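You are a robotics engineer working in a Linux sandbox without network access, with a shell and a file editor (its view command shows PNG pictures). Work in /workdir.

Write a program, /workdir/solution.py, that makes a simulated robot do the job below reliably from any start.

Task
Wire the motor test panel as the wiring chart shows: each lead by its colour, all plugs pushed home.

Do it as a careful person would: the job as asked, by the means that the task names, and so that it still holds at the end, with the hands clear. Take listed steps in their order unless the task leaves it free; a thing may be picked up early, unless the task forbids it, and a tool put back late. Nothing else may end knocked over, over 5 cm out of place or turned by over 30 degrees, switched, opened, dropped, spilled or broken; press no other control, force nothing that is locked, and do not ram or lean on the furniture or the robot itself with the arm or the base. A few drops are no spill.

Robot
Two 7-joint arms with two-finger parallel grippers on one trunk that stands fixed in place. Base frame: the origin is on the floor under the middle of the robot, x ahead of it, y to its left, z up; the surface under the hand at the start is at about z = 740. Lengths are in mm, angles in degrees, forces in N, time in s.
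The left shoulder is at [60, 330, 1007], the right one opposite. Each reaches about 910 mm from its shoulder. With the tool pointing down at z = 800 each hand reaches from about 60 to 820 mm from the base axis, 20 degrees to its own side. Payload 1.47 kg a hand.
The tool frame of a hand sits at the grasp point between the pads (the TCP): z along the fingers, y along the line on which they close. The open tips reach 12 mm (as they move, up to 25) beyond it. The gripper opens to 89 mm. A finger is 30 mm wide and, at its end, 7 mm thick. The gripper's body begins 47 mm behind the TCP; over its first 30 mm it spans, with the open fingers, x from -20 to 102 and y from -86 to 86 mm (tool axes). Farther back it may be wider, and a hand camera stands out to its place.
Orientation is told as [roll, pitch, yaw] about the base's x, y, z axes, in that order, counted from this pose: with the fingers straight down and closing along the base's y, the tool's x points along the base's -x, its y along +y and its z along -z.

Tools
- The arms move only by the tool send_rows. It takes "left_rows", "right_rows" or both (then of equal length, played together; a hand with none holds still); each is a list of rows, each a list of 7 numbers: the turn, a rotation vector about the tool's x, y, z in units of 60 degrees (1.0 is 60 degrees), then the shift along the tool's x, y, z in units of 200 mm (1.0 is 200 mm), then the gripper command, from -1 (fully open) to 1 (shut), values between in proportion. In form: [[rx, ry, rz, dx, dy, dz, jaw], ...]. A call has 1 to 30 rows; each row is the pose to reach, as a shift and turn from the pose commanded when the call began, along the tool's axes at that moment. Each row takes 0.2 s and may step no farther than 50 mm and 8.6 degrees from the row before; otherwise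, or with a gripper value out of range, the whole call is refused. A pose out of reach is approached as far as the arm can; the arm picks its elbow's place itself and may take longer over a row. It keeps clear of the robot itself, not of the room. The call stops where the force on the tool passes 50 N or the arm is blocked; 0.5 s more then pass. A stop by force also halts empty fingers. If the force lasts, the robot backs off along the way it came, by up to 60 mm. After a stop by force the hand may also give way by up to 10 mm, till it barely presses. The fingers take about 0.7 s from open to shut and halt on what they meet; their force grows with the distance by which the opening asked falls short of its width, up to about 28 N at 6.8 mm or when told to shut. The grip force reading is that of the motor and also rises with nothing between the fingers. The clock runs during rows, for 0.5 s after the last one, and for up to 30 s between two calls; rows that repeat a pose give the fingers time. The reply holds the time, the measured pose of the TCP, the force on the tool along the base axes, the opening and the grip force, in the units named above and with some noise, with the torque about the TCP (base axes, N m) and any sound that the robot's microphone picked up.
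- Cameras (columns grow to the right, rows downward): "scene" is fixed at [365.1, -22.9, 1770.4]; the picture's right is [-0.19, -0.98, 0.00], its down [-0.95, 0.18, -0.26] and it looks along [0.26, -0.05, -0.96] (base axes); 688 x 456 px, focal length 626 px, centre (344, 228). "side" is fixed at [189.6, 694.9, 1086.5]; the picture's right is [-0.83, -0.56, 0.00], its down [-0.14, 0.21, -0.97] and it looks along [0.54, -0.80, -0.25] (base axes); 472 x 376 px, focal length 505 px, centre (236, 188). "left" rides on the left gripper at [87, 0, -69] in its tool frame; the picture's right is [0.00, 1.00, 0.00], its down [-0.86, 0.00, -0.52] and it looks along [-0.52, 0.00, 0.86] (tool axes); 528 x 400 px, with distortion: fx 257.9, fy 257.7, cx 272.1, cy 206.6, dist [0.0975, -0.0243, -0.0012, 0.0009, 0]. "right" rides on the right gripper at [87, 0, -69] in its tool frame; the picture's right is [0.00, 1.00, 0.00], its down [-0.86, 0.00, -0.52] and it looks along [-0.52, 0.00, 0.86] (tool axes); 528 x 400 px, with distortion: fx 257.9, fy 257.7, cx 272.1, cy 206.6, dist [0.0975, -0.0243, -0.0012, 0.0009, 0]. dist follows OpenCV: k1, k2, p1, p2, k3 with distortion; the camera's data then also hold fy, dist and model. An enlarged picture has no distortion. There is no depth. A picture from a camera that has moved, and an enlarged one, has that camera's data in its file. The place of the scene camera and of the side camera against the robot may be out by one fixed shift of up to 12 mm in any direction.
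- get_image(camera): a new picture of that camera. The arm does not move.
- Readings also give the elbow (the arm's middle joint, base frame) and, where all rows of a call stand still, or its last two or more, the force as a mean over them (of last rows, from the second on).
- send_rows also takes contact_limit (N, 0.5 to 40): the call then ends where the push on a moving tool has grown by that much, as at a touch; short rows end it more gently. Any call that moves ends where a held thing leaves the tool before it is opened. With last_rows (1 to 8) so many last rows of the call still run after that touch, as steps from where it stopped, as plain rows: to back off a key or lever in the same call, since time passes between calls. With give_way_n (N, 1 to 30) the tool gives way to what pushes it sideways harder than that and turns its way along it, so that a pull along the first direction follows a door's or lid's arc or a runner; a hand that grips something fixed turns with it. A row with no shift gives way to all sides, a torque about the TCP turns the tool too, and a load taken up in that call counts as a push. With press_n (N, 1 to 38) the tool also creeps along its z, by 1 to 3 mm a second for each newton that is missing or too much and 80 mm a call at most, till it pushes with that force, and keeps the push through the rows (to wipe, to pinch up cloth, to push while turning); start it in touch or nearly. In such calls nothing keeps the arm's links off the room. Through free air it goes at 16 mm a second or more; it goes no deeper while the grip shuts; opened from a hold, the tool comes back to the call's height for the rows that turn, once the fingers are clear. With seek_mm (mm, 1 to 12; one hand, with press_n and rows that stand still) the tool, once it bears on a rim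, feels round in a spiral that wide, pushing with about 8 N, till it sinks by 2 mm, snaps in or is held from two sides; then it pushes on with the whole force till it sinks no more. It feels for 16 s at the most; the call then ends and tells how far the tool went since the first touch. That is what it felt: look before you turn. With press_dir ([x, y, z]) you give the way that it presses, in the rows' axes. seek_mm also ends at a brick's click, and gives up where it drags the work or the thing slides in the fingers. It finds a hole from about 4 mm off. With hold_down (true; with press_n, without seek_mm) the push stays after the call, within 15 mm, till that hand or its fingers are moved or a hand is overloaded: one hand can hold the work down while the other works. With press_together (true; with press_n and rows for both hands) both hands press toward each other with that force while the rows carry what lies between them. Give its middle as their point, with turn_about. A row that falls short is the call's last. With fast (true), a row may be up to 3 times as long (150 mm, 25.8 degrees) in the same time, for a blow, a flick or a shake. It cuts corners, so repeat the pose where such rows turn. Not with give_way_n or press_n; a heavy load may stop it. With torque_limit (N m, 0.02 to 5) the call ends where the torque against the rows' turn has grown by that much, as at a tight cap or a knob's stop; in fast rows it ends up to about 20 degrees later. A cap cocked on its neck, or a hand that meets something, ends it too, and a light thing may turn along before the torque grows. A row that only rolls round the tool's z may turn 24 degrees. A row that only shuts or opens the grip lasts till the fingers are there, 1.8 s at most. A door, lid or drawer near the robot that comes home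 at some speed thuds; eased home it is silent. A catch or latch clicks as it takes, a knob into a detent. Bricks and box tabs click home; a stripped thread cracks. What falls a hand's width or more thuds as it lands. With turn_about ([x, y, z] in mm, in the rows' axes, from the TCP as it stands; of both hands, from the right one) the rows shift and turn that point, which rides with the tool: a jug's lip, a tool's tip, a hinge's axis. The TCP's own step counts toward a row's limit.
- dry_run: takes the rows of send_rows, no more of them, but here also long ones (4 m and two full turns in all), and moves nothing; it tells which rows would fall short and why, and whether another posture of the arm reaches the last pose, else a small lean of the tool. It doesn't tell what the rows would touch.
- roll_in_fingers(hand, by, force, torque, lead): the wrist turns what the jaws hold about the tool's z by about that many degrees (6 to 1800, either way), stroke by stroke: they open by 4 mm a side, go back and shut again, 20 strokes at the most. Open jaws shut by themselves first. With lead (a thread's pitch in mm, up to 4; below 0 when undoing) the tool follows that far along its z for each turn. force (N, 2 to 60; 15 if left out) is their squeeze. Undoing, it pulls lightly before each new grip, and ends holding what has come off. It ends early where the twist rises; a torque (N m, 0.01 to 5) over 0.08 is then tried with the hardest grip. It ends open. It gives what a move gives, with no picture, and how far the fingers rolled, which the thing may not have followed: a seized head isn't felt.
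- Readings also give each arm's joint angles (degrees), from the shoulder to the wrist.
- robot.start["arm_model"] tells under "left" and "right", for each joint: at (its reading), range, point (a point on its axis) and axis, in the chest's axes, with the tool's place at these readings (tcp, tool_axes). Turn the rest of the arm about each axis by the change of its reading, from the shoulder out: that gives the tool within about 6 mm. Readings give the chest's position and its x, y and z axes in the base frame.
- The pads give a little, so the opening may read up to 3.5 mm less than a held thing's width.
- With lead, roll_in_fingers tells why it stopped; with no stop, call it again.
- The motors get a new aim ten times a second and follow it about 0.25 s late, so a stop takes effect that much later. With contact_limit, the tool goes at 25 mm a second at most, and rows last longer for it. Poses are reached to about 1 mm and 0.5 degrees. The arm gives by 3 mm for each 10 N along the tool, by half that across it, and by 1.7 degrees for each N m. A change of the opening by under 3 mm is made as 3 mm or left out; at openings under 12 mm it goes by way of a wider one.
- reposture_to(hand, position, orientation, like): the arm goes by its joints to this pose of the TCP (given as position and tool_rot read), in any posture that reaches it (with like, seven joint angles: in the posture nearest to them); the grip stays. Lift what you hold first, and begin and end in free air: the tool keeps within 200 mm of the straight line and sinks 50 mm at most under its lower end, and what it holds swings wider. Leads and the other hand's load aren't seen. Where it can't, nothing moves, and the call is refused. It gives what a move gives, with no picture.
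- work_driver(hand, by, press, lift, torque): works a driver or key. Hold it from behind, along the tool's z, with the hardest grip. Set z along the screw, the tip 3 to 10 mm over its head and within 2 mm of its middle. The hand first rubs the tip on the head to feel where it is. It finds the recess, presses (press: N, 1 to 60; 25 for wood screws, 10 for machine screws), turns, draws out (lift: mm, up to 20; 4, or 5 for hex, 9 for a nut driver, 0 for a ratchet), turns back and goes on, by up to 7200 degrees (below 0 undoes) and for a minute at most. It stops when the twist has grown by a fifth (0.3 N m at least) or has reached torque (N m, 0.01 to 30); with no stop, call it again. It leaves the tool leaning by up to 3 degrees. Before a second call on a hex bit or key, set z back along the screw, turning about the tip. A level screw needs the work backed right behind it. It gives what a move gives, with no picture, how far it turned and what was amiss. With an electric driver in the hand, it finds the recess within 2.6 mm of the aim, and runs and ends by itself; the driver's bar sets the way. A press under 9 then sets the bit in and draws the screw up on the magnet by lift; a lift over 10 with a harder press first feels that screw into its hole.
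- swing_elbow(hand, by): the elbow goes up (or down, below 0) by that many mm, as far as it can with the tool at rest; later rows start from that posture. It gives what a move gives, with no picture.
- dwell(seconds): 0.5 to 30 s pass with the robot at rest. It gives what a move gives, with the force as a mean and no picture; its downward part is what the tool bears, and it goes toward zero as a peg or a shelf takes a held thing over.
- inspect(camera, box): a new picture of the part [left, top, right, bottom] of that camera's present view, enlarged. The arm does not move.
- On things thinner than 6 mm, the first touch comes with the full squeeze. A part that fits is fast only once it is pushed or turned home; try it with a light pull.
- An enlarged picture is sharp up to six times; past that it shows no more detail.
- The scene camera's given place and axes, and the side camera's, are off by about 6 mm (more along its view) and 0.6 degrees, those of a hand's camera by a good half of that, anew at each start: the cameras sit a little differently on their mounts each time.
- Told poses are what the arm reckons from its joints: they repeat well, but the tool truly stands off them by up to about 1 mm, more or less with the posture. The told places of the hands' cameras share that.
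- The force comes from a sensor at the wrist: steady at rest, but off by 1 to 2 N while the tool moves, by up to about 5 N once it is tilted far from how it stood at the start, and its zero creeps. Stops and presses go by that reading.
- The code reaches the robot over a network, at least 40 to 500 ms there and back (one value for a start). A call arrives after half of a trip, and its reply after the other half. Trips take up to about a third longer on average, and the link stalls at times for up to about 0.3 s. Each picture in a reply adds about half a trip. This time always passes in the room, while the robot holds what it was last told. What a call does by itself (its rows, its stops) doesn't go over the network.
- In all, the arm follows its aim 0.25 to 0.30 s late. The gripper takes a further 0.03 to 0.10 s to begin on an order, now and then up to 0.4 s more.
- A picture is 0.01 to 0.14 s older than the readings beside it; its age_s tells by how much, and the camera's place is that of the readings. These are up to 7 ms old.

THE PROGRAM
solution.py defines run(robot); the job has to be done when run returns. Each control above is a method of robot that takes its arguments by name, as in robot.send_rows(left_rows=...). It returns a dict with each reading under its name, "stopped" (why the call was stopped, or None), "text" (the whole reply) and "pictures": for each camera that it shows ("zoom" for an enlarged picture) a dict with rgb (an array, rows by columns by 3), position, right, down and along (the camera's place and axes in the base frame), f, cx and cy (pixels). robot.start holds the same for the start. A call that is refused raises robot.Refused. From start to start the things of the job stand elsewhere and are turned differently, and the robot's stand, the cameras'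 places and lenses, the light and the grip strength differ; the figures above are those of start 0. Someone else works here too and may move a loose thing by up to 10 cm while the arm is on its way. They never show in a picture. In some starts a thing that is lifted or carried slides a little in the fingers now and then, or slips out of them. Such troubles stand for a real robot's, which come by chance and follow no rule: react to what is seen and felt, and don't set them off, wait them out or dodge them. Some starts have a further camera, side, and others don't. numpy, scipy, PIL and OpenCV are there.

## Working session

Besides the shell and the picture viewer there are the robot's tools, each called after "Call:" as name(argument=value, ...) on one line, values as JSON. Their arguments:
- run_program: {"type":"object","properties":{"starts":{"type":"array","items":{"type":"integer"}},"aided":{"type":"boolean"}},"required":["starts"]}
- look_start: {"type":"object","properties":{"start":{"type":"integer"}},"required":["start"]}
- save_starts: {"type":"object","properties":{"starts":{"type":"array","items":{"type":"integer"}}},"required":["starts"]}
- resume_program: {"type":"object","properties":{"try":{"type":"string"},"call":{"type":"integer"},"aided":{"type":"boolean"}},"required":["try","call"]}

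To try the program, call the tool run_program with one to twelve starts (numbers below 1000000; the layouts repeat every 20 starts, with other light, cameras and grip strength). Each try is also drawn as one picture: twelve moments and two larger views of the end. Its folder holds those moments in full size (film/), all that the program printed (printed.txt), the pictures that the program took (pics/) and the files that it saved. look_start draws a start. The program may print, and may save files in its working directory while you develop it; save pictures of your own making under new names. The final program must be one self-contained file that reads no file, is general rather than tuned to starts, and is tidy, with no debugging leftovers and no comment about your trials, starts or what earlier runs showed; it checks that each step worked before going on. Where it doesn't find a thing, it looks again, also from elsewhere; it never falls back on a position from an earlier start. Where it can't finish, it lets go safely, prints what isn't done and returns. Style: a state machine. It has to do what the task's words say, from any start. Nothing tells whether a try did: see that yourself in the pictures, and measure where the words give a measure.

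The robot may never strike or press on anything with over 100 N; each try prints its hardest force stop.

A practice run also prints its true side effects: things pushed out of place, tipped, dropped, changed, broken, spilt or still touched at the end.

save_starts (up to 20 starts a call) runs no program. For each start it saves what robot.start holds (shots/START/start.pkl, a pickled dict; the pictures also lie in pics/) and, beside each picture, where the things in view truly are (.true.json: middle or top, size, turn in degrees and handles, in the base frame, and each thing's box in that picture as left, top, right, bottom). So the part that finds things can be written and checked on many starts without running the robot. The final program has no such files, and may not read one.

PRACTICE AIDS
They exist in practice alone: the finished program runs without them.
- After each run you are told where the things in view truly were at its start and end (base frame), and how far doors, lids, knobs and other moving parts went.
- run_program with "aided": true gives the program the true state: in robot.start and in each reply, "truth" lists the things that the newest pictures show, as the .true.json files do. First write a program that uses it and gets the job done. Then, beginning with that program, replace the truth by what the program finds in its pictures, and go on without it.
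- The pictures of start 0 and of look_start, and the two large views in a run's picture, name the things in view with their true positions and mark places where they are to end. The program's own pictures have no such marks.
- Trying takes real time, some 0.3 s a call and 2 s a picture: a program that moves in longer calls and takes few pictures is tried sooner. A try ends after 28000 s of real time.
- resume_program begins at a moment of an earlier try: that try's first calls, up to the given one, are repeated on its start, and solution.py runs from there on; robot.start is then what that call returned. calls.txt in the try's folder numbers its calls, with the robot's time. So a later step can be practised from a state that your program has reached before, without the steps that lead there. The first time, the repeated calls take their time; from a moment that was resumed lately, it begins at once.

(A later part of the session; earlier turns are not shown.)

```bash
cd /workdir && cat src/g_plan.py
```

```text
# ---------------------------------------------------------------- planning

OPEN_GAP, HELD_GAP, RELEASE_GAP = 26.0, 12.0, 23.0
LIFT, HOVER, HOIST, TRAIL = 45.0, 26.0, 450.0, 45.0
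REAR_CORNER, FRONT_CORNER = np.array([[-PAD_HALF, 0, PAD_TIP], [PAD_HALF, 0, PAD_TIP]])
STARTED = 11.5  # how deep the pin is pushed before the hand moves up to the plug's neck


@dataclass
class Hold:
    """How a plug sits in the hand: the tip of its pin and its axis, in the tool frame."""
    tip: np.ndarray
    axis: np.ndarray

    @classmethod
    def of(cls, plug, p, R):
        return cls((plug.tip - p) @ R, plug.axis @ R)

    def plug(self, colour, p, R):
        return Plug(colour, p + R @ self.tip, R @ self.axis)

    def balls(self):
        stations = np.array([3.0, 20, 38, 52])[:, None]
        return np.column_stack([self.tip - stations * self.axis, [3, 7, 7, 5]])

    def turned(self, R, way):
        """Tool axes near R with which the pin points that way."""
        return Rotation.from_rotvec(np.cross(R @ self.axis, way)).as_matrix() @ R

    def upright(self, headings):
        """Tool axes that stand the plug on its pin, with the camera to these headings."""
        tilt = np.degrees(np.arctan2(self.axis[0], self.axis[2]))
        return self.turned(tool_axes(headings, -tilt), -UP)


@dataclass(frozen=True)
class Grasp:
    """A way to take a plug: leaning by an angle to its axis, or from above (90) at a station."""
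    angle: float
    station: float = MIDDLE
    flipped: bool = False
    gap: float = OPEN_GAP
    cost: float = 0.0

    @property
    def leaning(self):
        return self.angle < 90

    def pose(self, plug):
        side = unit(np.cross(UP, plug.axis))
        frame = np.column_stack([plug.axis, side, np.cross(plug.axis, side)])
        R = frame @ tool_axes(180 * self.flipped, 90 - self.angle)
        if not self.leaning:
            return plug.at(self.station) - 2.8 * frame[:, 2] - R[:, 2] * PAD_TIP, R
        station = max(36.5, STARTED + 1.5 + 2 * PAD_HALF * np.sin(np.radians(self.angle)))
        return plug.at(station) - 5.2 * frame[:, 2] - R @ REAR_CORNER, R

    def usual_hold(self):
        plug = Plug("", np.zeros(3), level(0.0))
        return Hold.of(plug, *self.pose(plug))

    def fits(self, room, plug):
        """Whether the open hand has room there and on its way down."""
        p, R = self.pose(plug)
        p, R = p + np.outer([0, 15, LIFT], UP), np.tile(R, (3, 1, 1))
        return room.ball_room(p, R, finger_balls(self.gap), bench=False).min() > 0.7 \
            and room.ball_room(p, R, body_balls(self.gap)).min() > 5


LEANING = [Grasp(angle, gap=gap, cost=cost + (OPEN_GAP - gap) / 4)
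           for gap in (OPEN_GAP, 20) for angle, cost in ((35, 0), (45, 0.3), (55, 0.8))]
FROM_ABOVE = [Grasp(90, station, flipped, gap, cost + 2 * flipped + (OPEN_GAP - gap) / 8)
              for station, cost in ((MIDDLE, 0), (40, 0.5), (19, 0.6), (50, 1.5), (8, 2))
              for flipped in (False, True) for gap in (OPEN_GAP, 19)]


@dataclass
class Goals:
    """Tool poses at which a carry may end, and their costs.

    The cord may be hoisted over a point on the way; it ends up running toward its tether."""
    places: np.ndarray
    axes: np.ndarray
    costs: np.ndarray
    over: np.ndarray = None
    tether: np.ndarray = None

    @classmethod
    def single(cls, p, R):
        return cls(p[None], R[None], np.zeros(1))

    def within_reach(self, arm):
        near = in_reach(arm, self.places, self.axes)
        return replace(self, places=self.places[near], axes=self.axes[near], costs=self.costs[near])

    def wrapping(self, places, axes):
        """The costs of carries for bringing the hand between the plug and its tether."""
        if self.tether is None:
            return 0.0
        late = slice(places.shape[1] * (1 if self.over is None else 3) // 4, None)
        toward = (self.tether - places[:, late]) * [1, 1, 0]
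        facing = ramp((unit(toward) * axes[:, late, :, 0]).sum(-1), -0.1, 0.7)
        taut = 1 + 5 * ramp(np.linalg.norm(toward, axis=-1), 90, 220)
        return (facing * (taut if self.over is None else 2.5)).max(1)


@dataclass
class Target:
    """A socket to fill, and where the lead's other plug is seated or is to land."""
    socket: str
    anchor: np.ndarray = None
    landing: Plug = None
    cost: float = 0.0

    def goals(self, room, hold):
        """Hand poses over the socket from which a held plug can be pushed home."""
        R, hole = hold.upright(np.arange(0.0, 360.0, 15.0)), room.panel.socket(self.socket)
        started = hole - UP * (STARTED + 1.5) - R @ hold.tip
        seated = hole + UP * (BODY_END - PIN_END) - R @ FRONT_CORNER
        body, fingers = body_balls(RELEASE_GAP), finger_balls(RELEASE_GAP)
        clear = np.min([room.ball_room(p, R, body)
                        for p in (started, seated, seated - 60 * R[..., 2])], axis=0)
        snug = room.ball_room(started + 3 * UP, R, fingers)
        costs = np.maximum(0, 25 - clear) / 12 + np.maximum(0, 4 - snug) / 3 \
            + room.among_cords(started, R, body) / 15 + self.cost
        good = (clear > 6) & (snug > 1)
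        hover = max(HOVER, 80 - (hold.tip - CAMERA_AT) @ hold.axis)  # to see the hole from above
        over = self.landing and self.landing.middle + UP * HOIST
        return Goals((hole + UP * hover - R @ hold.tip)[good], R[good], costs[good], over,
                     over if self.landing else self.anchor)


@dataclass
class Way:
    """A planned carry: the tool's poses and the arm's postures along it."""
    places: np.ndarray
    axes: np.ndarray
    postures: np.ndarray
    cost: float

    def part(self, which):
        return Way(self.places[which], self.axes[which], self.postures[which], self.cost)


@dataclass
class Plan:
    """Which arm takes a plug and how; with a place, the plug is laid there first."""
    arm: Arm
    plug: Plug
    grasp: Grasp
    way: Way
    target: Target = None
    place: Plug = None


def cheapest(plans):
    return min((plan for plan in plans if plan), key=lambda plan: plan.way.cost, default=None)


def in_reach(arm, p, R):
    """A quick test of poses: whether the wrist could be within the arm's span."""
    tcp, tool, places, _ = arm.chain.forward(arm.chain.zero)
    elbow_side = tool[0].T @ (places[0, 5] - tcp[0])
    span = np.linalg.norm(p + R[..., 2] * elbow_side[2] - places[0, 0], axis=-1)
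    return (span < 690) & (span > 200)


def ease(s, start, end):
    x = ramp(s, start, end)
    return 0.5 * x + 0.5 * x * x * (3 - 2 * x)


def rear_tracks(first, last, over):
    """Tracks for the rear of a carried plug, each with its share of the turn and its cost."""
    if over is not None:
        s = np.linspace(0, 1, 33)[:, None]
        at = first + ease(s, 0.12, 0.5) * (over - first) + ease(s, 0.62, 0.97) * (last - over)
        at[:, 2:] = first[2] + ease(s, 0, 0.38) * (over[2] - first[2]) \
            + ease(s, 0.48, 1) * (last[2] - over[2])
        return [(at, ease(s, *turning), cost)
                for turning, cost in (((0, 0.55), 0.0), ((0.2, 0.6), 0.1), ((0.3, 0.95), 0.8))]
    s, tracks = np.linspace(0, 1, 21)[:, None], []
    for turning, going, cost in (((0, 1), (0, 1), 0.0), ((0, 0.6), (0.3, 1), 0.2),
                                 ((0.3, 1), (0, 0.65), 0.3)):
        for raised in (0.0, 45.0, 85.0):
            at = first + ease(s, going[0], going[1] - 0.12 * (raised > 0)) * (last - first)
            at[:, 2:] = first[2] + ease(s, 0, 0.35) * (last[2] + raised - first[2]) \
                - raised * ease(s, 0.8, 1)
            tracks.append((at, ease(s, *turning), cost + raised / 60))
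    return tracks


def carry_paths(hold, p0, R0, goals):
    """Candidate carries to some goals: their tool places, tool axes and costs."""
    rear = hold.tip - PLUG_END * hold.axis
    places, axes, costs = [], [], []
    for p1, R1, extra in zip(goals.places, goals.axes, goals.costs):
        tracks = rear_tracks(p0 + R0 @ rear, p1 + R1 @ rear, goals.over)
        at, share, cost = (np.array(column) for column in zip(*tracks))
        least = wrap(heading_of(R1[:, 1]) - heading_of(R0[:, 1]))
        for swing in [least] + [least - 360 * np.sign(least)] * (abs(least) > 110):
            tilt = Rotation.from_matrix(turn(-swing * UP) @ R1 @ R0.T).as_rotvec(degrees=True)
            flat = share.reshape(-1, 1)
            R = (turn(flat * swing * UP) @ turn(flat * tilt) @ R0).reshape(len(at), -1, 3, 3)
            places.append(at - R @ rear)
            axes.append(R)
            costs.append(extra + cost + abs(swing) / 300)
    return np.concatenate(places), np.concatenate(axes), np.concatenate(costs)


def best_carry(arm, room, hold, p0, R0, starts, start_costs, goals):
    """The best carry from any of some postures to any of some goals, or None."""
    if not len(goals.places) or not len(starts):
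        return None
    places, axes, costs = carry_paths(hold, p0, R0, goals)
    balls = np.vstack([body_balls(HELD_GAP), finger_balls(HELD_GAP)[::5], hold.balls()])
    p, R = places[:, 2::2].reshape(-1, 3), axes[:, 2::2].reshape(-1, 3, 3)
    clear = room.ball_room(p, R, balls).reshape(len(places), -1).min(1)
    cords = room.among_cords(p, R, balls).reshape(len(places), -1)
    costs = costs + (cords[:, :-1].max(1) + cords.mean(1)) / 18 + np.maximum(0, 20 - clear) / 10 \
        + goals.wrapping(places, axes)
    free = np.flatnonzero(clear > 8)
    free = free[np.argsort(costs[free])[:300 // len(starts)]]
    path, start = (a.ravel() for a in np.meshgrid(free, np.arange(len(starts))))
    cost, track = costs[path] + start_costs[start], starts[start][:, None]
    for k in range(1, places.shape[1]):
        if not len(path):
            return None
        q, reached = arm.chain.solve(places[path, k], axes[path, k], track[:, -1], 5, ease=0.1)
        jump = np.abs(q - track[:, -1]).max(1)
        keep = reached & (jump < 0.55)
        cost = cost + 0.8 * arm.chain.strain(q) / places.shape[1] + 0.6 * jump ** 2
        path, cost, track = path[keep], cost[keep], np.concatenate([track, q[:, None]], 1)[keep]
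    if not len(path):
        return None
    cost = cost + 0.5 * arm.chain.strain(track[:, -1])
    for k in np.argsort(cost)[:40]:
        clear = arm.arm_room(room, track[k, ::2], parked=True)
        if clear[1:].min() > min(30, clear[0] - 3):
            return Way(places[path[k]], axes[path[k]], track[k], float(cost[k]))
    return None


def grasp_postures(arm, room, p, R):
    """A few different postures from which the hand can go down to a grasp, and their costs."""
    _, q, cost = arm.postures(room, p + UP * LIFT, R, parked=True)
    if not len(q):
        return q, cost
    down, reached = arm.chain.solve(p, R, q, 5)
    reached &= arm.arm_room(room, down, parked=True) > 22
    cost = 0.5 * (cost + arm.chain.strain(down)) + 0.1 * np.abs(q - arm.joints).max(1)
    chosen = []
    for k in np.argsort(cost):
        if reached[k] and len(chosen) < 3 and all(np.abs(q[k] - q[c]).max() > 1 for c in chosen):
            chosen.append(k)
    return q[chosen], cost[chosen]


def plan_grasp(arm, room, plug, grasp, goals_for):
    """The best carry after that grasp; goals_for gives the goals for a hold."""
    p, R = grasp.pose(plug)
    if not in_reach(arm, p, R):
        return None
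    hold = Hold.of(plug, p, R)
    goals = goals_for(hold).within_reach(arm)
    if not len(goals.places):
        return None
    starts, costs = grasp_postures(arm, room, p, R)
    way = best_carry(arm, room, hold, p + UP * LIFT, R, starts, costs + grasp.cost, goals)
    return way and Plan(arm, plug, grasp, way)


def plan_insertion(arms, room, plug, target, grasps):
    """A plan that takes a lying plug straight to its socket, or None."""
    best, tried = None, set()
    for grasp in grasps:
        if grasp.angle not in tried and grasp.fits(room, plug) \
                and (not best or best.way.cost > target.cost + grasp.cost + 2):
            tried.add(grasp.angle)
            best = cheapest([best] + [plan_grasp(arm, room, plug, grasp,
                                                 lambda hold: target.goals(room, hold))
                                      for arm in arms])
    if best:
        best.target = target
    return best


def footprint(plugs):
    """Points of the bench that a lying plug and the fingers beside it need."""
    along, across = (a.reshape(-1, 1)
                     for a in np.meshgrid(np.arange(-50, 41, 10), [-22, -11, 0, 11, 22]))
    middles, axes = np.array([(plug.middle, plug.axis) for plug in plugs]).transpose(1, 0, 2)
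    return middles[:, None] + along * axes[:, None] + across * np.cross(UP, axes)[:, None]


def landings(room, plug, socket, clutter):
    """Where a lead hoisted by one plug may land its other, on the way to a socket; best first."""
    panel, targets = room.panel, []
    share = np.linspace(0, 1, 15)[:, None]
    for out in level(np.arange(90.0, 271.0, 10.0)):
        spot = SOCKETS[socket] + out * CORD_LENGTH
        if spot[0] < FRONT_EDGE + 45 or not RIGHT_WALL + 110 < spot[1] < LEFT_CLUTTER - 20:
            continue
        spot = panel.to_base([*spot[:2], BENCH_TOP + BODY_R])
        landing = Plug(plug.colour, spot + MIDDLE * panel.axes @ out, panel.axes @ out)
        flight = room.distance(plug.middle + share * (spot - plug.middle))
        cord = SOCKETS[socket] + out * np.linspace(20, 290, 28)[:, None]
        crossed = sum(np.linalg.norm(cord - SOCKETS[name], axis=1).min() < 22
                      for name in room.filled)
        cost = np.linalg.norm(spot - plug.middle) / 250 + 8 * (flight[2:] < 20).mean() \
            + 8 * clutter(footprint([landed(landing)])).mean() + crossed \
            + 3 * (room.distance(panel.to_base(cord) - 6 * UP) < 0).mean()
        targets.append(Target(socket, landing=landing, cost=cost))
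    return sorted(targets, key=lambda target: target.cost)


def landed(landing):
    """The cord keeps some bend, so a plug comes to lie short of where it touched down."""
    return replace(landing, tip=landing.tip - 110 * landing.axis)


def hoist_targets(arms, room, plug, clutter):
    """Ways to begin a lead: hoisted by one plug, and lowered so that the other lands well."""
    chosen = []
    for first, second in (WIRING[plug.colour], WIRING[plug.colour][::-1]):
        later, targets = Room(room.panel, [*room.filled, first]), []
        for target in landings(room, plug, first, clutter)[:7]:
            if len(targets) >= 2 and target.cost + 0.7 > targets[1].cost:
                break
            onward = plan_insertion(arms, later, landed(target.landing),
                                    Target(second, room.panel.socket(first)), LEANING[:2])
            target.cost += min(0.6 * onward.way.cost, 5) if onward else 5
            targets = sorted([*targets, target], key=lambda target: target.cost)
        chosen += targets[:3]
    return sorted(chosen, key=lambda target: target.cost)


def laying_places(arms, room, plug, anchor, clutter):
    """Places on the bench from which a plug could be taken leaning, the handiest first."""
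    panel = room.panel
    spots = [(x, y, BENCH_TOP + BODY_R) for x in range(-285, 100, 30) for y in range(-420, 361, 30)
             if x < BOARD_X[0] - 40 or abs(y) > BOARD_Y + 40]
    headings = np.tile(np.arange(0.0, 360.0, 22.5), len(spots))
    middle, axis = np.repeat(panel.to_base(spots), 16, axis=0), level(headings)
    p, R = LEANING[1].pose(Plug("", np.array([MIDDLE, 0, 0]), level(0.0)))
    spin = turn(np.outer(headings, UP))
    p, R = middle + spin @ p, spin @ R
    good = np.any([in_reach(arm, p - 50 * R[..., 2], R) for arm in arms], axis=0)
    rear = middle - axis * (PLUG_END - MIDDLE)
    if anchor is not None:
        slack = np.linalg.norm((rear - TRAIL * axis - anchor)[:, :2], axis=1)
        good &= slack < CORD_LENGTH - 120
    for back in (0, 30):  # the cord may draw a released plug back
        good[good] = (room.distance((middle - back * axis)[good]) > 40) \
            & (room.ball_room((p - back * axis)[good], R[good], body_balls(OPEN_GAP), False) > 15)
    middle, axis, rear = middle[good], axis[good], rear[good]
    places = [Plug(plug.colour, at + MIDDLE * way, way) for at, way in zip(middle, axis)]
    if not places:
        return []
    source = plug.at(PLUG_END + 110) if anchor is None else anchor
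    costs = np.linalg.norm(middle - plug.middle, axis=1) / 150 \
        + 9 * clutter(footprint(places)).mean(1) \
        + 1.2 * (1 - (unit(rear - source) * axis).sum(1)) + 0.4 * (1 - axis @ plug.axis) \
        + np.maximum(0, np.linalg.norm(middle - panel.origin, axis=1) - 280) / 90 \
        + np.maximum(0, 300 - middle[:, 0]) / 40
    return [(places[k], costs[k]) for k in np.argsort(costs)]


def laying_pose(grasp, hold, place):
    """The hand's pose that lays a held plug level at a place."""
    R = hold.turned(grasp.pose(place)[1], place.axis)
    return place.tip - R @ hold.tip, R


def laying_approach(grasp, hold, place):
    """Where a carry to a place ends: behind it and above it, so that the cord trails."""
    p, R = laying_pose(grasp, hold, place)
    return p - TRAIL * place.axis + UP * LIFT, R


def plan_laying(arms, room, plug, target, clutter, grasps):
    """A plan that lays a plug where it can be taken to its socket from, or None."""
    grasps = sorted((grasp for grasp in grasps if grasp.fits(room, plug)), key=lambda g: g.cost)
    grasps = [next(g for g in grasps if g.flipped == way) for way in {g.flipped for g in grasps}]
    best, tried, good = None, [], 0
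    for place, cost in laying_places(arms, room, plug, target.anchor, clutter) if grasps else []:
        if good >= 3 or len(tried) > 20 or (best and best.way.cost < cost + target.cost + 2.5):
            break
        if any(place.axis @ other.axis > 0.99 and np.linalg.norm(place.tip - other.tip) < 70
               for other in tried):
            continue
        tried.append(place)
        plan = cheapest(plan_grasp(
            arm, room, plug, grasp,
            lambda hold, grasp=grasp: Goals.single(*laying_approach(grasp, hold, place)))
            for arm in arms for grasp in grasps)
        onward = plan and plan_insertion(arms, room, place, target, LEANING[:3])
        if onward:
            plan.place, plan.target = place, target
            plan.way.cost = cost + onward.way.cost + 0.6 * plan.way.cost
            best, good = cheapest([best, plan]), good + 1
    return best


def plan_plug(arms, room, plugs, targets, clutter, grasps_for):
    """The best plan for any of some plugs: straight to a socket, or else to a better place."""
    best = None
    for target in targets:
        for plug in plugs:
            if not best or best.way.cost > target.cost + 1.5:
                leaning = [grasp for grasp in grasps_for(plug) if grasp.leaning]
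                best = cheapest([best, plan_insertion(arms, room, plug, target, leaning)])
    for target in targets:
        for plug in plugs:
            if not best or best.way.cost > target.cost + 6.5:
                upright = [grasp for grasp in grasps_for(plug) if not grasp.leaning]
                plan = plan_laying(arms, room, plug, target, clutter, upright)
                if plan:
                    plan.way.cost += 3
                best = cheapest([best, plan])
    return best
```

```bash
cd /workdir && cat src/c_view.py src/d_panel.py src/e_survey.py src/f_plugs.py
```

```text
# ---------------------------------------------------------------- cameras

class View:
    """A picture with its camera's place."""

    def __init__(self, picture, mount=None):
        self.rgb = picture.get("rgb")
        self.told_place = np.array(picture["position"], float)
        self.told_axes = np.column_stack([picture[k] for k in ("right", "down", "along")])
        self.focal = np.array([picture["f"], picture.get("fy", picture["f"])])
        self.centre = np.array([picture["cx"], picture["cy"]]) - 0.5
        self.radial = picture["dist"][:2] if "dist" in picture else (0.0, 0.0)
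        self.remount(np.zeros(6) if mount is None else mount)

    def remount(self, mount):
        self.place = self.told_place + self.told_axes @ mount[:3]
        self.axes = self.told_axes @ turn(mount[3:])

    def project(self, points):
        own = (np.asarray(points, float) - self.place) @ self.axes
        flat = own[..., :2] / np.maximum(own[..., 2:], 1.0)
        r2 = np.minimum((flat ** 2).sum(-1, keepdims=True), 2.5)
        return flat * (1 + self.radial[0] * r2 + self.radial[1] * r2 ** 2) * self.focal + self.centre

    def sees(self, points, border=0):
        uv = self.project(points)
        return ((uv >= border) & (uv <= np.array(self.rgb.shape[1::-1]) - 1 - border)).all(-1)

    def sample(self, image, points):
        """An image of this view at some points (an array of rows by columns by 3)."""
        uv = np.clip(self.project(points), -9, 9999).astype(np.float32)
        return cv2.remap(image, uv[..., 0], uv[..., 1], cv2.INTER_LINEAR)


def plane_grid(centre, half, step):
    """Level points about a centre; the rows go along x and the columns along y."""
    xs, ys = (np.arange(-h, h + step / 2, step) for h in np.broadcast_to(half, 2))
    return centre + np.stack(np.broadcast_arrays(xs[:, None], ys[None], 0.0), -1)


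class Eye:
    """The camera on a hand."""

    def __init__(self, arm):
        self.arm, self.link = arm, arm.link
        picture = self.link.robot.get_image(camera=arm.side)["pictures"][arm.side]
        self.size = np.array(picture["rgb"].shape[1::-1], float)
        self.lens = View(picture)
        p, R = arm.pose
        self.offset, self.attitude = R.T @ (self.lens.told_place - p), R.T @ self.lens.told_axes

    def crop(self, low, high):
        box = [int(round(v)) for v in (*low, *high)]
        reply = self.link.robot.inspect(camera=self.arm.side, box=box)
        view = View(reply["pictures"]["zoom"], self.arm.mount)
        view.side = self.arm.side
        return view

    def shoot(self, points, zoom=6.0):
        """An enlarged picture that holds these points."""
        p, R = self.arm.pose
        self.lens.told_place, self.lens.told_axes = p + R @ self.offset, R @ self.attitude
        self.lens.remount(self.arm.mount)
        uv = np.clip(self.lens.project(np.reshape(points, (-1, 3))), 0, self.size)
        half = self.size * np.clip((np.ptp(uv, axis=0) / self.size).max(), 1 / zoom, 1) / 2
        middle = np.clip((uv.min(0) + uv.max(0)) / 2, half, self.size - half)
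        return self.crop(middle - half, middle + half)

    def overview(self):
        """The whole view at twice the sharpness, pieced together from its quarters."""
        quarter, size = self.size * 0.54, (2 * self.size).astype(int)
        focal, centre = 2.08 * self.lens.focal[0], 2 * self.lens.centre
        canvas = np.zeros((size[1], size[0], 3), np.uint8)
        for corner in ((0, 0), (1, 0), (0, 1), (1, 1)):
            low = (self.size - quarter) * corner
            view = self.crop(low, low + quarter)
            scale = focal / view.focal[0]
            warp = np.column_stack([np.eye(2) * scale, centre - scale * view.centre])
            cv2.warpAffine(view.rgb, warp, canvas.shape[1::-1], canvas,
                           borderMode=cv2.BORDER_TRANSPARENT)
        view.rgb, view.focal, view.centre = canvas, np.full(2, focal), centre
        return view


def panel_pattern(step, yaw):
    """Two kernels that answer to the panel's white faces and to its red collars."""
    own = plane_grid(np.zeros(3), (160, 180), step) @ turn([0, 0, yaw])
    edge = np.min([np.abs(own[..., :2] - at).max(-1) for at in MODULES.values()], 0)
    red = np.min([np.linalg.norm(own - at, axis=-1)
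                  for name, at in SOCKETS.items() if name.endswith("OUT")], 0)

    def kernel(inside, around):
        return (inside / inside.sum() - around / around.sum()).astype(np.float32)

    return (kernel(edge < MODULE_HALF - 3, (edge > MODULE_HALF) & (edge < MODULE_HALF + 9)),
            kernel(red < COLLAR_R, (red > COLLAR_R + 3) & (red < COLLAR_R + 9)))


def find_panel(views, bench=740.0):
    """Roughly where the panel stands, from the best of some views, and how well it matched."""
    step, z = 3.0, bench - BENCH_TOP
    grid = plane_grid(np.array([570.0, 0.0, z - COLLAR_H]), (390, 540), step)
    maps = []
    for view in views:
        rgb = view.sample(cv2.GaussianBlur(view.rgb, (0, 0), 0.7), grid).astype(np.float32) + 8
        white = np.minimum(rgb.min(-1) / np.percentile(view.rgb.min(-1), 98), 1)
        red = np.clip(np.log(rgb[..., 0] / rgb[..., 1:].max(-1)) / 0.5 - 0.3, 0, 1)
        maps.append((white.astype(np.float32), red))
    best, pose = 0.0, None
    for yaw in np.arange(-30.0, 31.0, 3.0):
        kernels = panel_pattern(step, yaw)
        for pair in maps:
            faces, collars = (np.maximum(cv2.filter2D(m, -1, k, borderType=cv2.BORDER_CONSTANT), 0)
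                              for m, k in zip(pair, kernels))
            score = np.sqrt(faces * collars)
            at = np.unravel_index(score.argmax(), score.shape)
            if score[at] > best:
                best, pose = float(score[at]), (*grid[at][:2], z, yaw)
    return (Panel(*pose) if pose else None), best


def collar_outline(view, green, at):
    """The middle of the collar near a point, from its outline on the white face, or None."""
    rays = level(np.arange(0.0, 360.0, 12.0))
    slant = (at - view.place)[:2] / (view.place[2] - at[2])
    radius = COLLAR_R + np.abs(rays[:, :2] @ slant) * COLLAR_H / 2
    across = np.linspace(-2.4, 2.4, 25)
    basis = np.column_stack([rays[:, :2], np.ones(len(rays))])
    for _ in range(4):
        points = at + rays[:, None] * (radius[:, None] + across)[..., None]
        if not view.sees(points, 1).all():
            return None
        shade = view.sample(green, points)
        dark, light = np.median(shade[:, :3]), np.median(shade[:, -3:])
        if light < 1.35 * dark + 10:
            return None
        inside = np.clip(((light + dark) / 2 - shade) / (0.4 * (light - dark)) + 0.5, 0, 1)
        edge = inside.mean(1) * 5.0 - 2.5
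        good = np.abs(edge - np.median(edge)) < 2.5
        for limit in (0.8, 0.45):
            fit = np.linalg.lstsq(basis[good], edge[good], rcond=None)[0]
            good = np.abs(edge - basis @ fit) < limit
            if good.sum() < 8:
                return None
        at = at + [fit[0], fit[1], 0]
    return at if good.mean() > 0.8 and abs(fit[2]) < 1.0 else None


def find_collars(view, panel, names, reach):
    """The pixels of those sockets' collars that a view shows within reach of their places."""
    step = 1.0
    middles = {name: panel.socket(name) - UP * COLLAR_H / 2 for name in names}
    middles = {name: at for name, at in middles.items() if view.sees(at)}
    green = view.rgb[..., 1].astype(np.float32)
    r = np.linalg.norm(plane_grid(np.zeros(3), 11, step), axis=-1)
    disc, ring = (r > 3) & (r < COLLAR_R - 0.5), (r > COLLAR_R + 1) & (r < 11)
    kernel = (ring / ring.sum() - disc / disc.sum()).astype(np.float32)
    answers = {}
    for name, at in middles.items():
        patch = np.log(view.sample(green, plane_grid(at, reach + 11, step)) + 15)
        answers[name] = np.clip(cv2.filter2D(patch, -1, kernel)[11:-11, 11:-11], 0, 1.2)
    if not answers:
        return {}
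    shifts = plane_grid(np.zeros(3), reach, step)
    common = shifts.reshape(-1, 3)[sum(answers.values()).argmax()]
    near = np.linalg.norm(shifts - common, axis=-1) < 6
    found = {}
    for name, answer in answers.items():
        at = collar_outline(view, green, middles[name] + shifts[near][answer[near].argmax()])
        if at is not None:
            found[name] = view.project(at)
    return found


def adjust(panel, sightings):
    """Fit the panel's pose and the hand cameras' mounts to the collars seen in many views.

    Gives the panel, the mounts and the typical misfit in mm."""
    sides = ("left", "right")
    spread = np.concatenate([[30, 30, 10, 5], np.tile([3, 3, 3, 0.4, 0.4, 0.4], 2)])
    first = np.concatenate([panel.pose, np.zeros(12)])

    def misfits(x):
        guess, errors = Panel(*x[:4]), []
        for view, found in sightings:
            view.remount(x[4:].reshape(2, 6)[sides.index(view.side)])
            at = np.array([guess.socket(name) for name in found]) - UP * COLLAR_H / 2
            scale = np.linalg.norm(at - view.place, axis=1, keepdims=True) / view.focal
            errors.append(((view.project(at) - list(found.values())) * scale).ravel())
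        return np.concatenate(errors)

    x = least_squares(lambda x: np.concatenate([misfits(x) / 0.7, (x - first) / spread]),
                      first, loss="soft_l1", f_scale=2.0, x_scale=spread).x
    return Panel(*x[:4]), dict(zip(sides, x[4:].reshape(2, 6))), np.median(np.abs(misfits(x)))


def sight_socket(view, panel, name, empty):
    """Where a socket is as this view has it, from the empty sockets' collars; and how many."""
    found = find_collars(view, panel, empty, 7)
    socket, spread = panel.socket(name), np.array([1.5, 1.5, 1.2, 0.3, 0.3, 0.3])
    if not found:
        return socket, 0
    arms = np.array([panel.socket(other) for other in found]) - UP * COLLAR_H / 2 - socket
    scale = np.linalg.norm(socket + arms - view.place, axis=1, keepdims=True) / view.focal

    def misfits(x):
        seen = view.project(socket + x[:3] + arms @ turn(x[3:]).T) - list(found.values())
        return np.concatenate([(seen * scale).ravel() / 0.12, x / spread])

    x = least_squares(misfits, np.zeros(6), loss="soft_l1", f_scale=1.5, x_scale=spread).x
    return socket + x[:3], len(found)


# ---------------------------------------------------------------- finding plugs

@dataclass
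class Plug:
    """Where a plug is: the tip of its pin, and the way that the pin points."""
    colour: str
    tip: np.ndarray
    axis: np.ndarray
    score: float = 0.0
    views: list = field(default_factory=list)

    def at(self, station):
        return self.tip - np.multiply.outer(station, self.axis)

    @property
    def middle(self):
        return self.at(MIDDLE)

    @property
    def pitch(self):
        return float(np.degrees(np.arcsin(self.axis[2])))

    def bedded(self, top):
        """The plug set right down on a surface at that height, if it was seen nearly on it."""
        axis = unit(self.axis * [1, 1, abs(self.pitch) > 2.3])
        plug = replace(self, tip=self.middle + MIDDLE * axis, axis=axis)
        clear = (plug.at([1.5, PIN_END, BODY_END])[:, 2] - [PIN_R, BODY_R, BODY_R]).min() - top
        return replace(plug, tip=plug.tip - UP * clear) if -4 < clear < 2.8 else self

    def surround(self, margin):
        """Points all round the plug, for framing a picture."""
        return (self.at([0, PLUG_END])[:, None] + margin * np.vstack([np.eye(3), -np.eye(3)]))


def ramp(x, low, high):
    return np.clip((x - low) / (high - low), 0, 1)


def likeness(rgb, colour):
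    """How much each pixel looks like a lead's colour, or like brass."""
    light = np.log(rgb.astype(np.float32) + 8)
    u, v = light[..., 0] - light[..., 1], light[..., 2] - light[..., 1]
    if colour == "red":
        return ramp(u + 0.3 * v, 0.2, 0.6)
    if colour == "green":
        return ramp(np.minimum(-u, -v), 0.1, 0.4)
    if colour == "blue":
        return ramp((v - u) / 2, 0.12, 0.34)
    golden = ramp(np.abs(u - 0.12), 0.45, 0.25)
    if colour == "yellow":
        return ramp(-v, 0.35, 0.85) * golden
    if colour == "brass":
        return ramp(-v, 0.1, 0.65) * golden * (1 - 0.6 * ramp(-v, 0.85, 1.1))
    grey = ramp(np.hypot(u, v), 0.4, 0.2)
    lightness = light.max(-1)
    return (5.6 - grey * lightness - (1 - grey) * np.maximum(lightness, 4.9)) / 0.55


def plug_match(body, brass, spots, headings, step):
    """How well level plugs with their middles at some pixels of two plan views fit them."""
    ahead = level(headings)[None, :, None, :2] / step
    left = level(headings + 90)[None, :, None, :2] / step

    def read(image, station, side):
        at = spots[:, None, None] + (MIDDLE - station.reshape(-1, 1)) * ahead \
            + side.reshape(-1, 1) * left
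        at = at.reshape(len(spots), -1, 2).astype(np.float32)
        values = cv2.remap(image, at[..., 1], at[..., 0], cv2.INTER_LINEAR,
                           borderMode=cv2.BORDER_REPLICATE)
        return values.reshape(len(spots), len(headings), -1)

    def mean(image, stations, sides):
        return read(image, *np.meshgrid(stations, sides)).mean(-1)

    def beside(image, stations, side):
        one, other = mean(image, stations, [side]), mean(image, stations, [-side])
        return 0.7 * np.maximum(one, other) + 0.3 * np.minimum(one, other)

    along, pin_along, arc = [18, 24, 30, 35, 41], [2.5, 6, 9, 12.5], np.linspace(-1.6, 1.6, 9)
    inside = np.minimum(mean(body, along[:3], [-4, 0, 4]), mean(body, along[2:], [-4, 0, 4]))
    pin = mean(brass, pin_along, [0])
    marks = [inside - beside(body, along, 10), inside - beside(body, [9, 12], 5),
             mean(body, [46, 49, 52], [-1.5, 1.5]) - beside(body, [49, 53], 7.5),
             pin - beside(brass, pin_along[:3], 4.5),
             pin - 0.85 * read(brass, -6 * np.cos(arc), 6 * np.sin(arc)).max(-1)]
    return np.prod(np.clip(marks, 0, 0.9), axis=0) ** 0.2


def spot_plugs(view, colour, height, count=5):
    """The likeliest places of level plugs of a colour at that height in a view."""
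    step = 1.25
    reach = (view.place[2] - height) / -view.axes[2, 2]
    grid = plane_grid(view.place + view.axes[:, 2] * reach, 420, step)
    seen = view.sees(grid)
    body, brass = (view.sample(likeness(view.rgb, name), grid) for name in (colour, "brass"))
    thick = cv2.erode(cv2.GaussianBlur(body, (0, 0), 1), np.ones((3, 3)))
    thick -= cv2.morphologyEx(thick, cv2.MORPH_OPEN, np.ones((17, 17)))
    thin = cv2.morphologyEx(brass, cv2.MORPH_TOPHAT, np.ones((7, 7)))
    promise = np.clip(thick, 0, 0.6) * np.clip(cv2.dilate(thin, np.ones((37, 37))), 0, 0.4) * seen
    promise[::2, ::2] = promise[1::2, 1::2] = 0
    spots = np.column_stack(np.unravel_index(np.argsort(-promise, axis=None)[:2500], seen.shape))
    headings = np.arange(0.0, 360.0, 6.0)
    match = plug_match(body, brass, spots, headings, step)
    places, best, plugs = grid[tuple(spots.T)], match.max(1), []
    while len(plugs) < count and best.max() > 0.15:
        k = best.argmax()
        axis = level(headings[match[k].argmax()])
        plugs.append(Plug(colour, places[k] + axis * MIDDLE, axis, float(best[k]), [view]))
        best[np.linalg.norm(places - places[k], axis=1) < 11] = 0
    return plugs


def plug_outline():
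    """Points of a plug's outline: station, offset, bulge, outward normal (two), part, weight."""
    rows = []
    for side in (-1, 1):
        rows += [(s, side * PIN_R, 0, 0, side, 0, 1.0) for s in np.linspace(2.5, 10.5, 5)]
        rows += [(s, side * 6.2, 0, 0, side, 1, 0.7) for s in np.linspace(17.5, 41.5, 7)]
        rows += [(s, side * (4.4 - 0.14 * (s - BODY_END)), 0, 0, side, 3, 0.4) for s in (49, 52)]
        rows += [(PIN_END, side * y, np.sqrt(6.2 ** 2 - y * y), 1, 0, 2, 1.3) for y in (3, 4, 5)]
        rows += [(BODY_END, side * y, -np.sqrt(6.2 ** 2 - y * y), -1, 0, 3, 1.0)
                 for y in (4.9, 5.4)]
        rows += [(0, side * y, np.sqrt(1.2 ** 2 - y * y), 1, 0, 0, 1.6) for y in (0.2, 0.7)]
    outline = np.array(rows, float)
    outline[:, :2] += outline[:, 3:5] * [0.45, -0.25]  # blur eats into the edges
    return outline


OUTLINE = plug_outline()


def outline_points(view, tips, axes):
    """For many poses of a plug: its outline as a view shows it, and the outward normals."""
    station, offset, bulge, forward, sideways = OUTLINE[:, :5].T[..., None]
    core = tips[:, None] - station * axes[:, None]
    sight = unit(view.place - core)
    facing = (sight * axes[:, None]).sum(-1, keepdims=True)
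    ahead = unit(axes[:, None] - facing * sight)
    across = np.cross(ahead, sight)
    return (core + offset * across + bulge * np.abs(facing) * ahead,
            forward * ahead + sideways * across)


def shades(view, colour):
    """A view's likeness to brass, its likeness to a lead's colour, and its lightness."""
    layers = [likeness(view.rgb, "brass"), likeness(view.rgb, colour),
              np.sqrt(view.rgb.mean(-1, dtype=np.float32)) / 2.5]
    return cv2.GaussianBlur(np.dstack(layers), (0, 0), 0.9)


def outline_match(view, image, tips, axes, bands):
    """For many poses of a plug: how clear an edge there is at each point of its outline."""
    points, normals = outline_points(view, tips, axes)
    pin, total = OUTLINE[:, 5] == 0, 0.0
    for band in bands:
        inward = np.where(pin, min(band, 1.3), band)[:, None]
        step = view.sample(image, points - inward * normals) \
            - view.sample(image, points + band * normals)
        colour = np.clip(np.where(pin, step[..., 0], step[..., 1]), -0.2, 1)
        total = total + np.tanh(1.3 * colour + 0.4 * np.abs(step[..., 2]) * (band < 0.6))
    return total / len(bands)


def fit_plug(guess, views, shifts, turns, rounds=11):
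    """The pose near a guess whose outline best matches some views.

    shifts and turns are the uncertainties of the guess: vectors in mm and in degrees."""
    shifts, turns = np.reshape(shifts, (-1, 3)), np.radians(np.reshape(turns, (-1, 3)))
    part, weight = OUTLINE[:, 5], OUTLINE[:, 6] / OUTLINE[:, 6].sum()
    images = [shades(view, guess.colour) for view in views]

    def poses(x):
        axes = unit(guess.axis + np.cross(x[:, len(shifts):] @ turns, guess.axis))
        return guess.at(24.0) + x[:, :len(shifts)] @ shifts + 24 * axes, axes

    def contrasts(x, bands):
        return np.mean([outline_match(view, image, *poses(x), bands)
                        for view, image in zip(views, images)], axis=0)

    random, size = np.random.default_rng(0), len(shifts) + len(turns)
    mean, spread = np.zeros(size), np.eye(size)
    for k in range(rounds):
        band = 2.2 * (0.2 / 2.2) ** (k / (rounds - 1))
        x = random.multivariate_normal(mean, spread, 900 if k == 0 else 260)
        score = contrasts(x, (band, 2 * band) if k > 2 else (band,)) @ weight \
            - 0.004 * (x ** 2).sum(1)
        elite = x[np.argsort(-score)[:26]]
        spread = 0.75 * np.cov(elite.T) * 1.3 + 0.25 * spread * (k > 0)
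        mean = elite.mean(0)
    match = contrasts(mean[None], (1.0,))[0]
    pin, body = match[part == 0].mean(), match[(part == 1) | (part == 2)].mean()
    tip, axis = poses(mean[None])
    return Plug(guess.colour, tip[0], axis[0], float(np.sqrt(max(pin, 0) * max(body, 0))), views)


def fit_standing(views, socket, colour):
    """How far a plug stands proud of a socket, going by its collar, and how clearly it is seen."""
    slips, heights = np.arange(-2.5, 2.6, 0.5), np.arange(0.0, 16.1, 0.5)
    rises = slips[0] - 1.0 + 0.5 * np.arange(len(slips) + len(heights) - 1)  # blur shortens it
    weight = OUTLINE[:, 6] * np.array([0, 1, 0.3, 1.5])[OUTLINE[:, 5].astype(int)]
    matches = []
    for view in views:
        image, sight = shades(view, colour), unit(view.place - socket)
        aside = socket + slips[:, None, None] * unit(np.cross(UP, sight))
        tips = (aside + (rises[:, None] - PIN_END) * UP).reshape(-1, 3)
        body = outline_match(view, image, tips, np.tile(-UP, (len(tips), 1)), (0.5, 1.0))
        body = (body @ weight / weight.sum()).reshape(len(slips), -1)
        rays = level(heading_of(sight) + np.arange(-80.0, 81.0, 16.0))
        rim = (aside + (slips[:, None] - COLLAR_H) * UP).reshape(-1, 1, 3) + COLLAR_R * rays
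        step = view.sample(image, rim + 0.9 * rays) - view.sample(image, rim - 0.9 * rays)
        collar = np.tanh(step[..., 2] / 2).mean(1).reshape(len(slips), -1) \
            - 0.015 * (slips[:, None] ** 2 + slips ** 2)
        matches.append([(collar - collar.max() + body[:, k:k + len(slips)]).max()
                        for k in range(len(heights))])
    match = np.sqrt((np.maximum(matches, 0) ** 2).mean(0))
    return float(heights[match.argmax()]), float(match.max())


def fit_lying(guess, views, slack=2.5, lean=3.0, rise=1.5):
    """Fit a plug that lies about where guessed, free to be higher or lower in the first view."""
    sight = unit(guess.middle - views[0].place)
    return fit_plug(guess, views, [[slack, 0, 0], [0, slack, 0], sight * rise / -sight[2]],
                    [UP * 6, unit(np.cross(guess.axis, UP)) * lean])


def rest_on_panel(plug, panel):
    """A plug spotted at the bench's level, moved along the line of sight onto what bears it."""
    eye = plug.views[0].place
    for top in panel.origin[2] + np.array([-COLLAR_H, BOARD_TOP]):
        middle = eye + (plug.middle - eye) * (top + BODY_R - eye[2]) / (plug.middle[2] - eye[2])
        if panel.top_at(middle) > top - 1:
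            return replace(plug, tip=middle + MIDDLE * plug.axis)
    return plug


def clutter_map(views):
    """A function that tells how much lies on the bench at some points, from 0 to 1."""
    images = []
    for view in views:
        light = np.log(cv2.GaussianBlur(view.rgb, (0, 0), 1.2).astype(np.float32) + 8)
        bench = np.log(cv2.medianBlur(view.rgb, 41).astype(np.float32) + 8)
        tint = np.ptp(light - np.median(light[::9, ::9], axis=(0, 1)), axis=-1)
        marks = np.maximum(ramp(tint, 0.15, 0.3), ramp(np.abs(light - bench).max(-1), 0.15, 0.3))
        images.append(cv2.dilate(marks, np.ones((17, 17))))

    def clutter(points):
        seen = [np.where(view.sees(points, 12), view.sample(image, points), np.nan)
                for view, image in zip(views, images)]
        return np.nan_to_num(np.fmin.reduce([points[..., 0] * np.nan, *seen]), nan=0.3)

    return clutter
```

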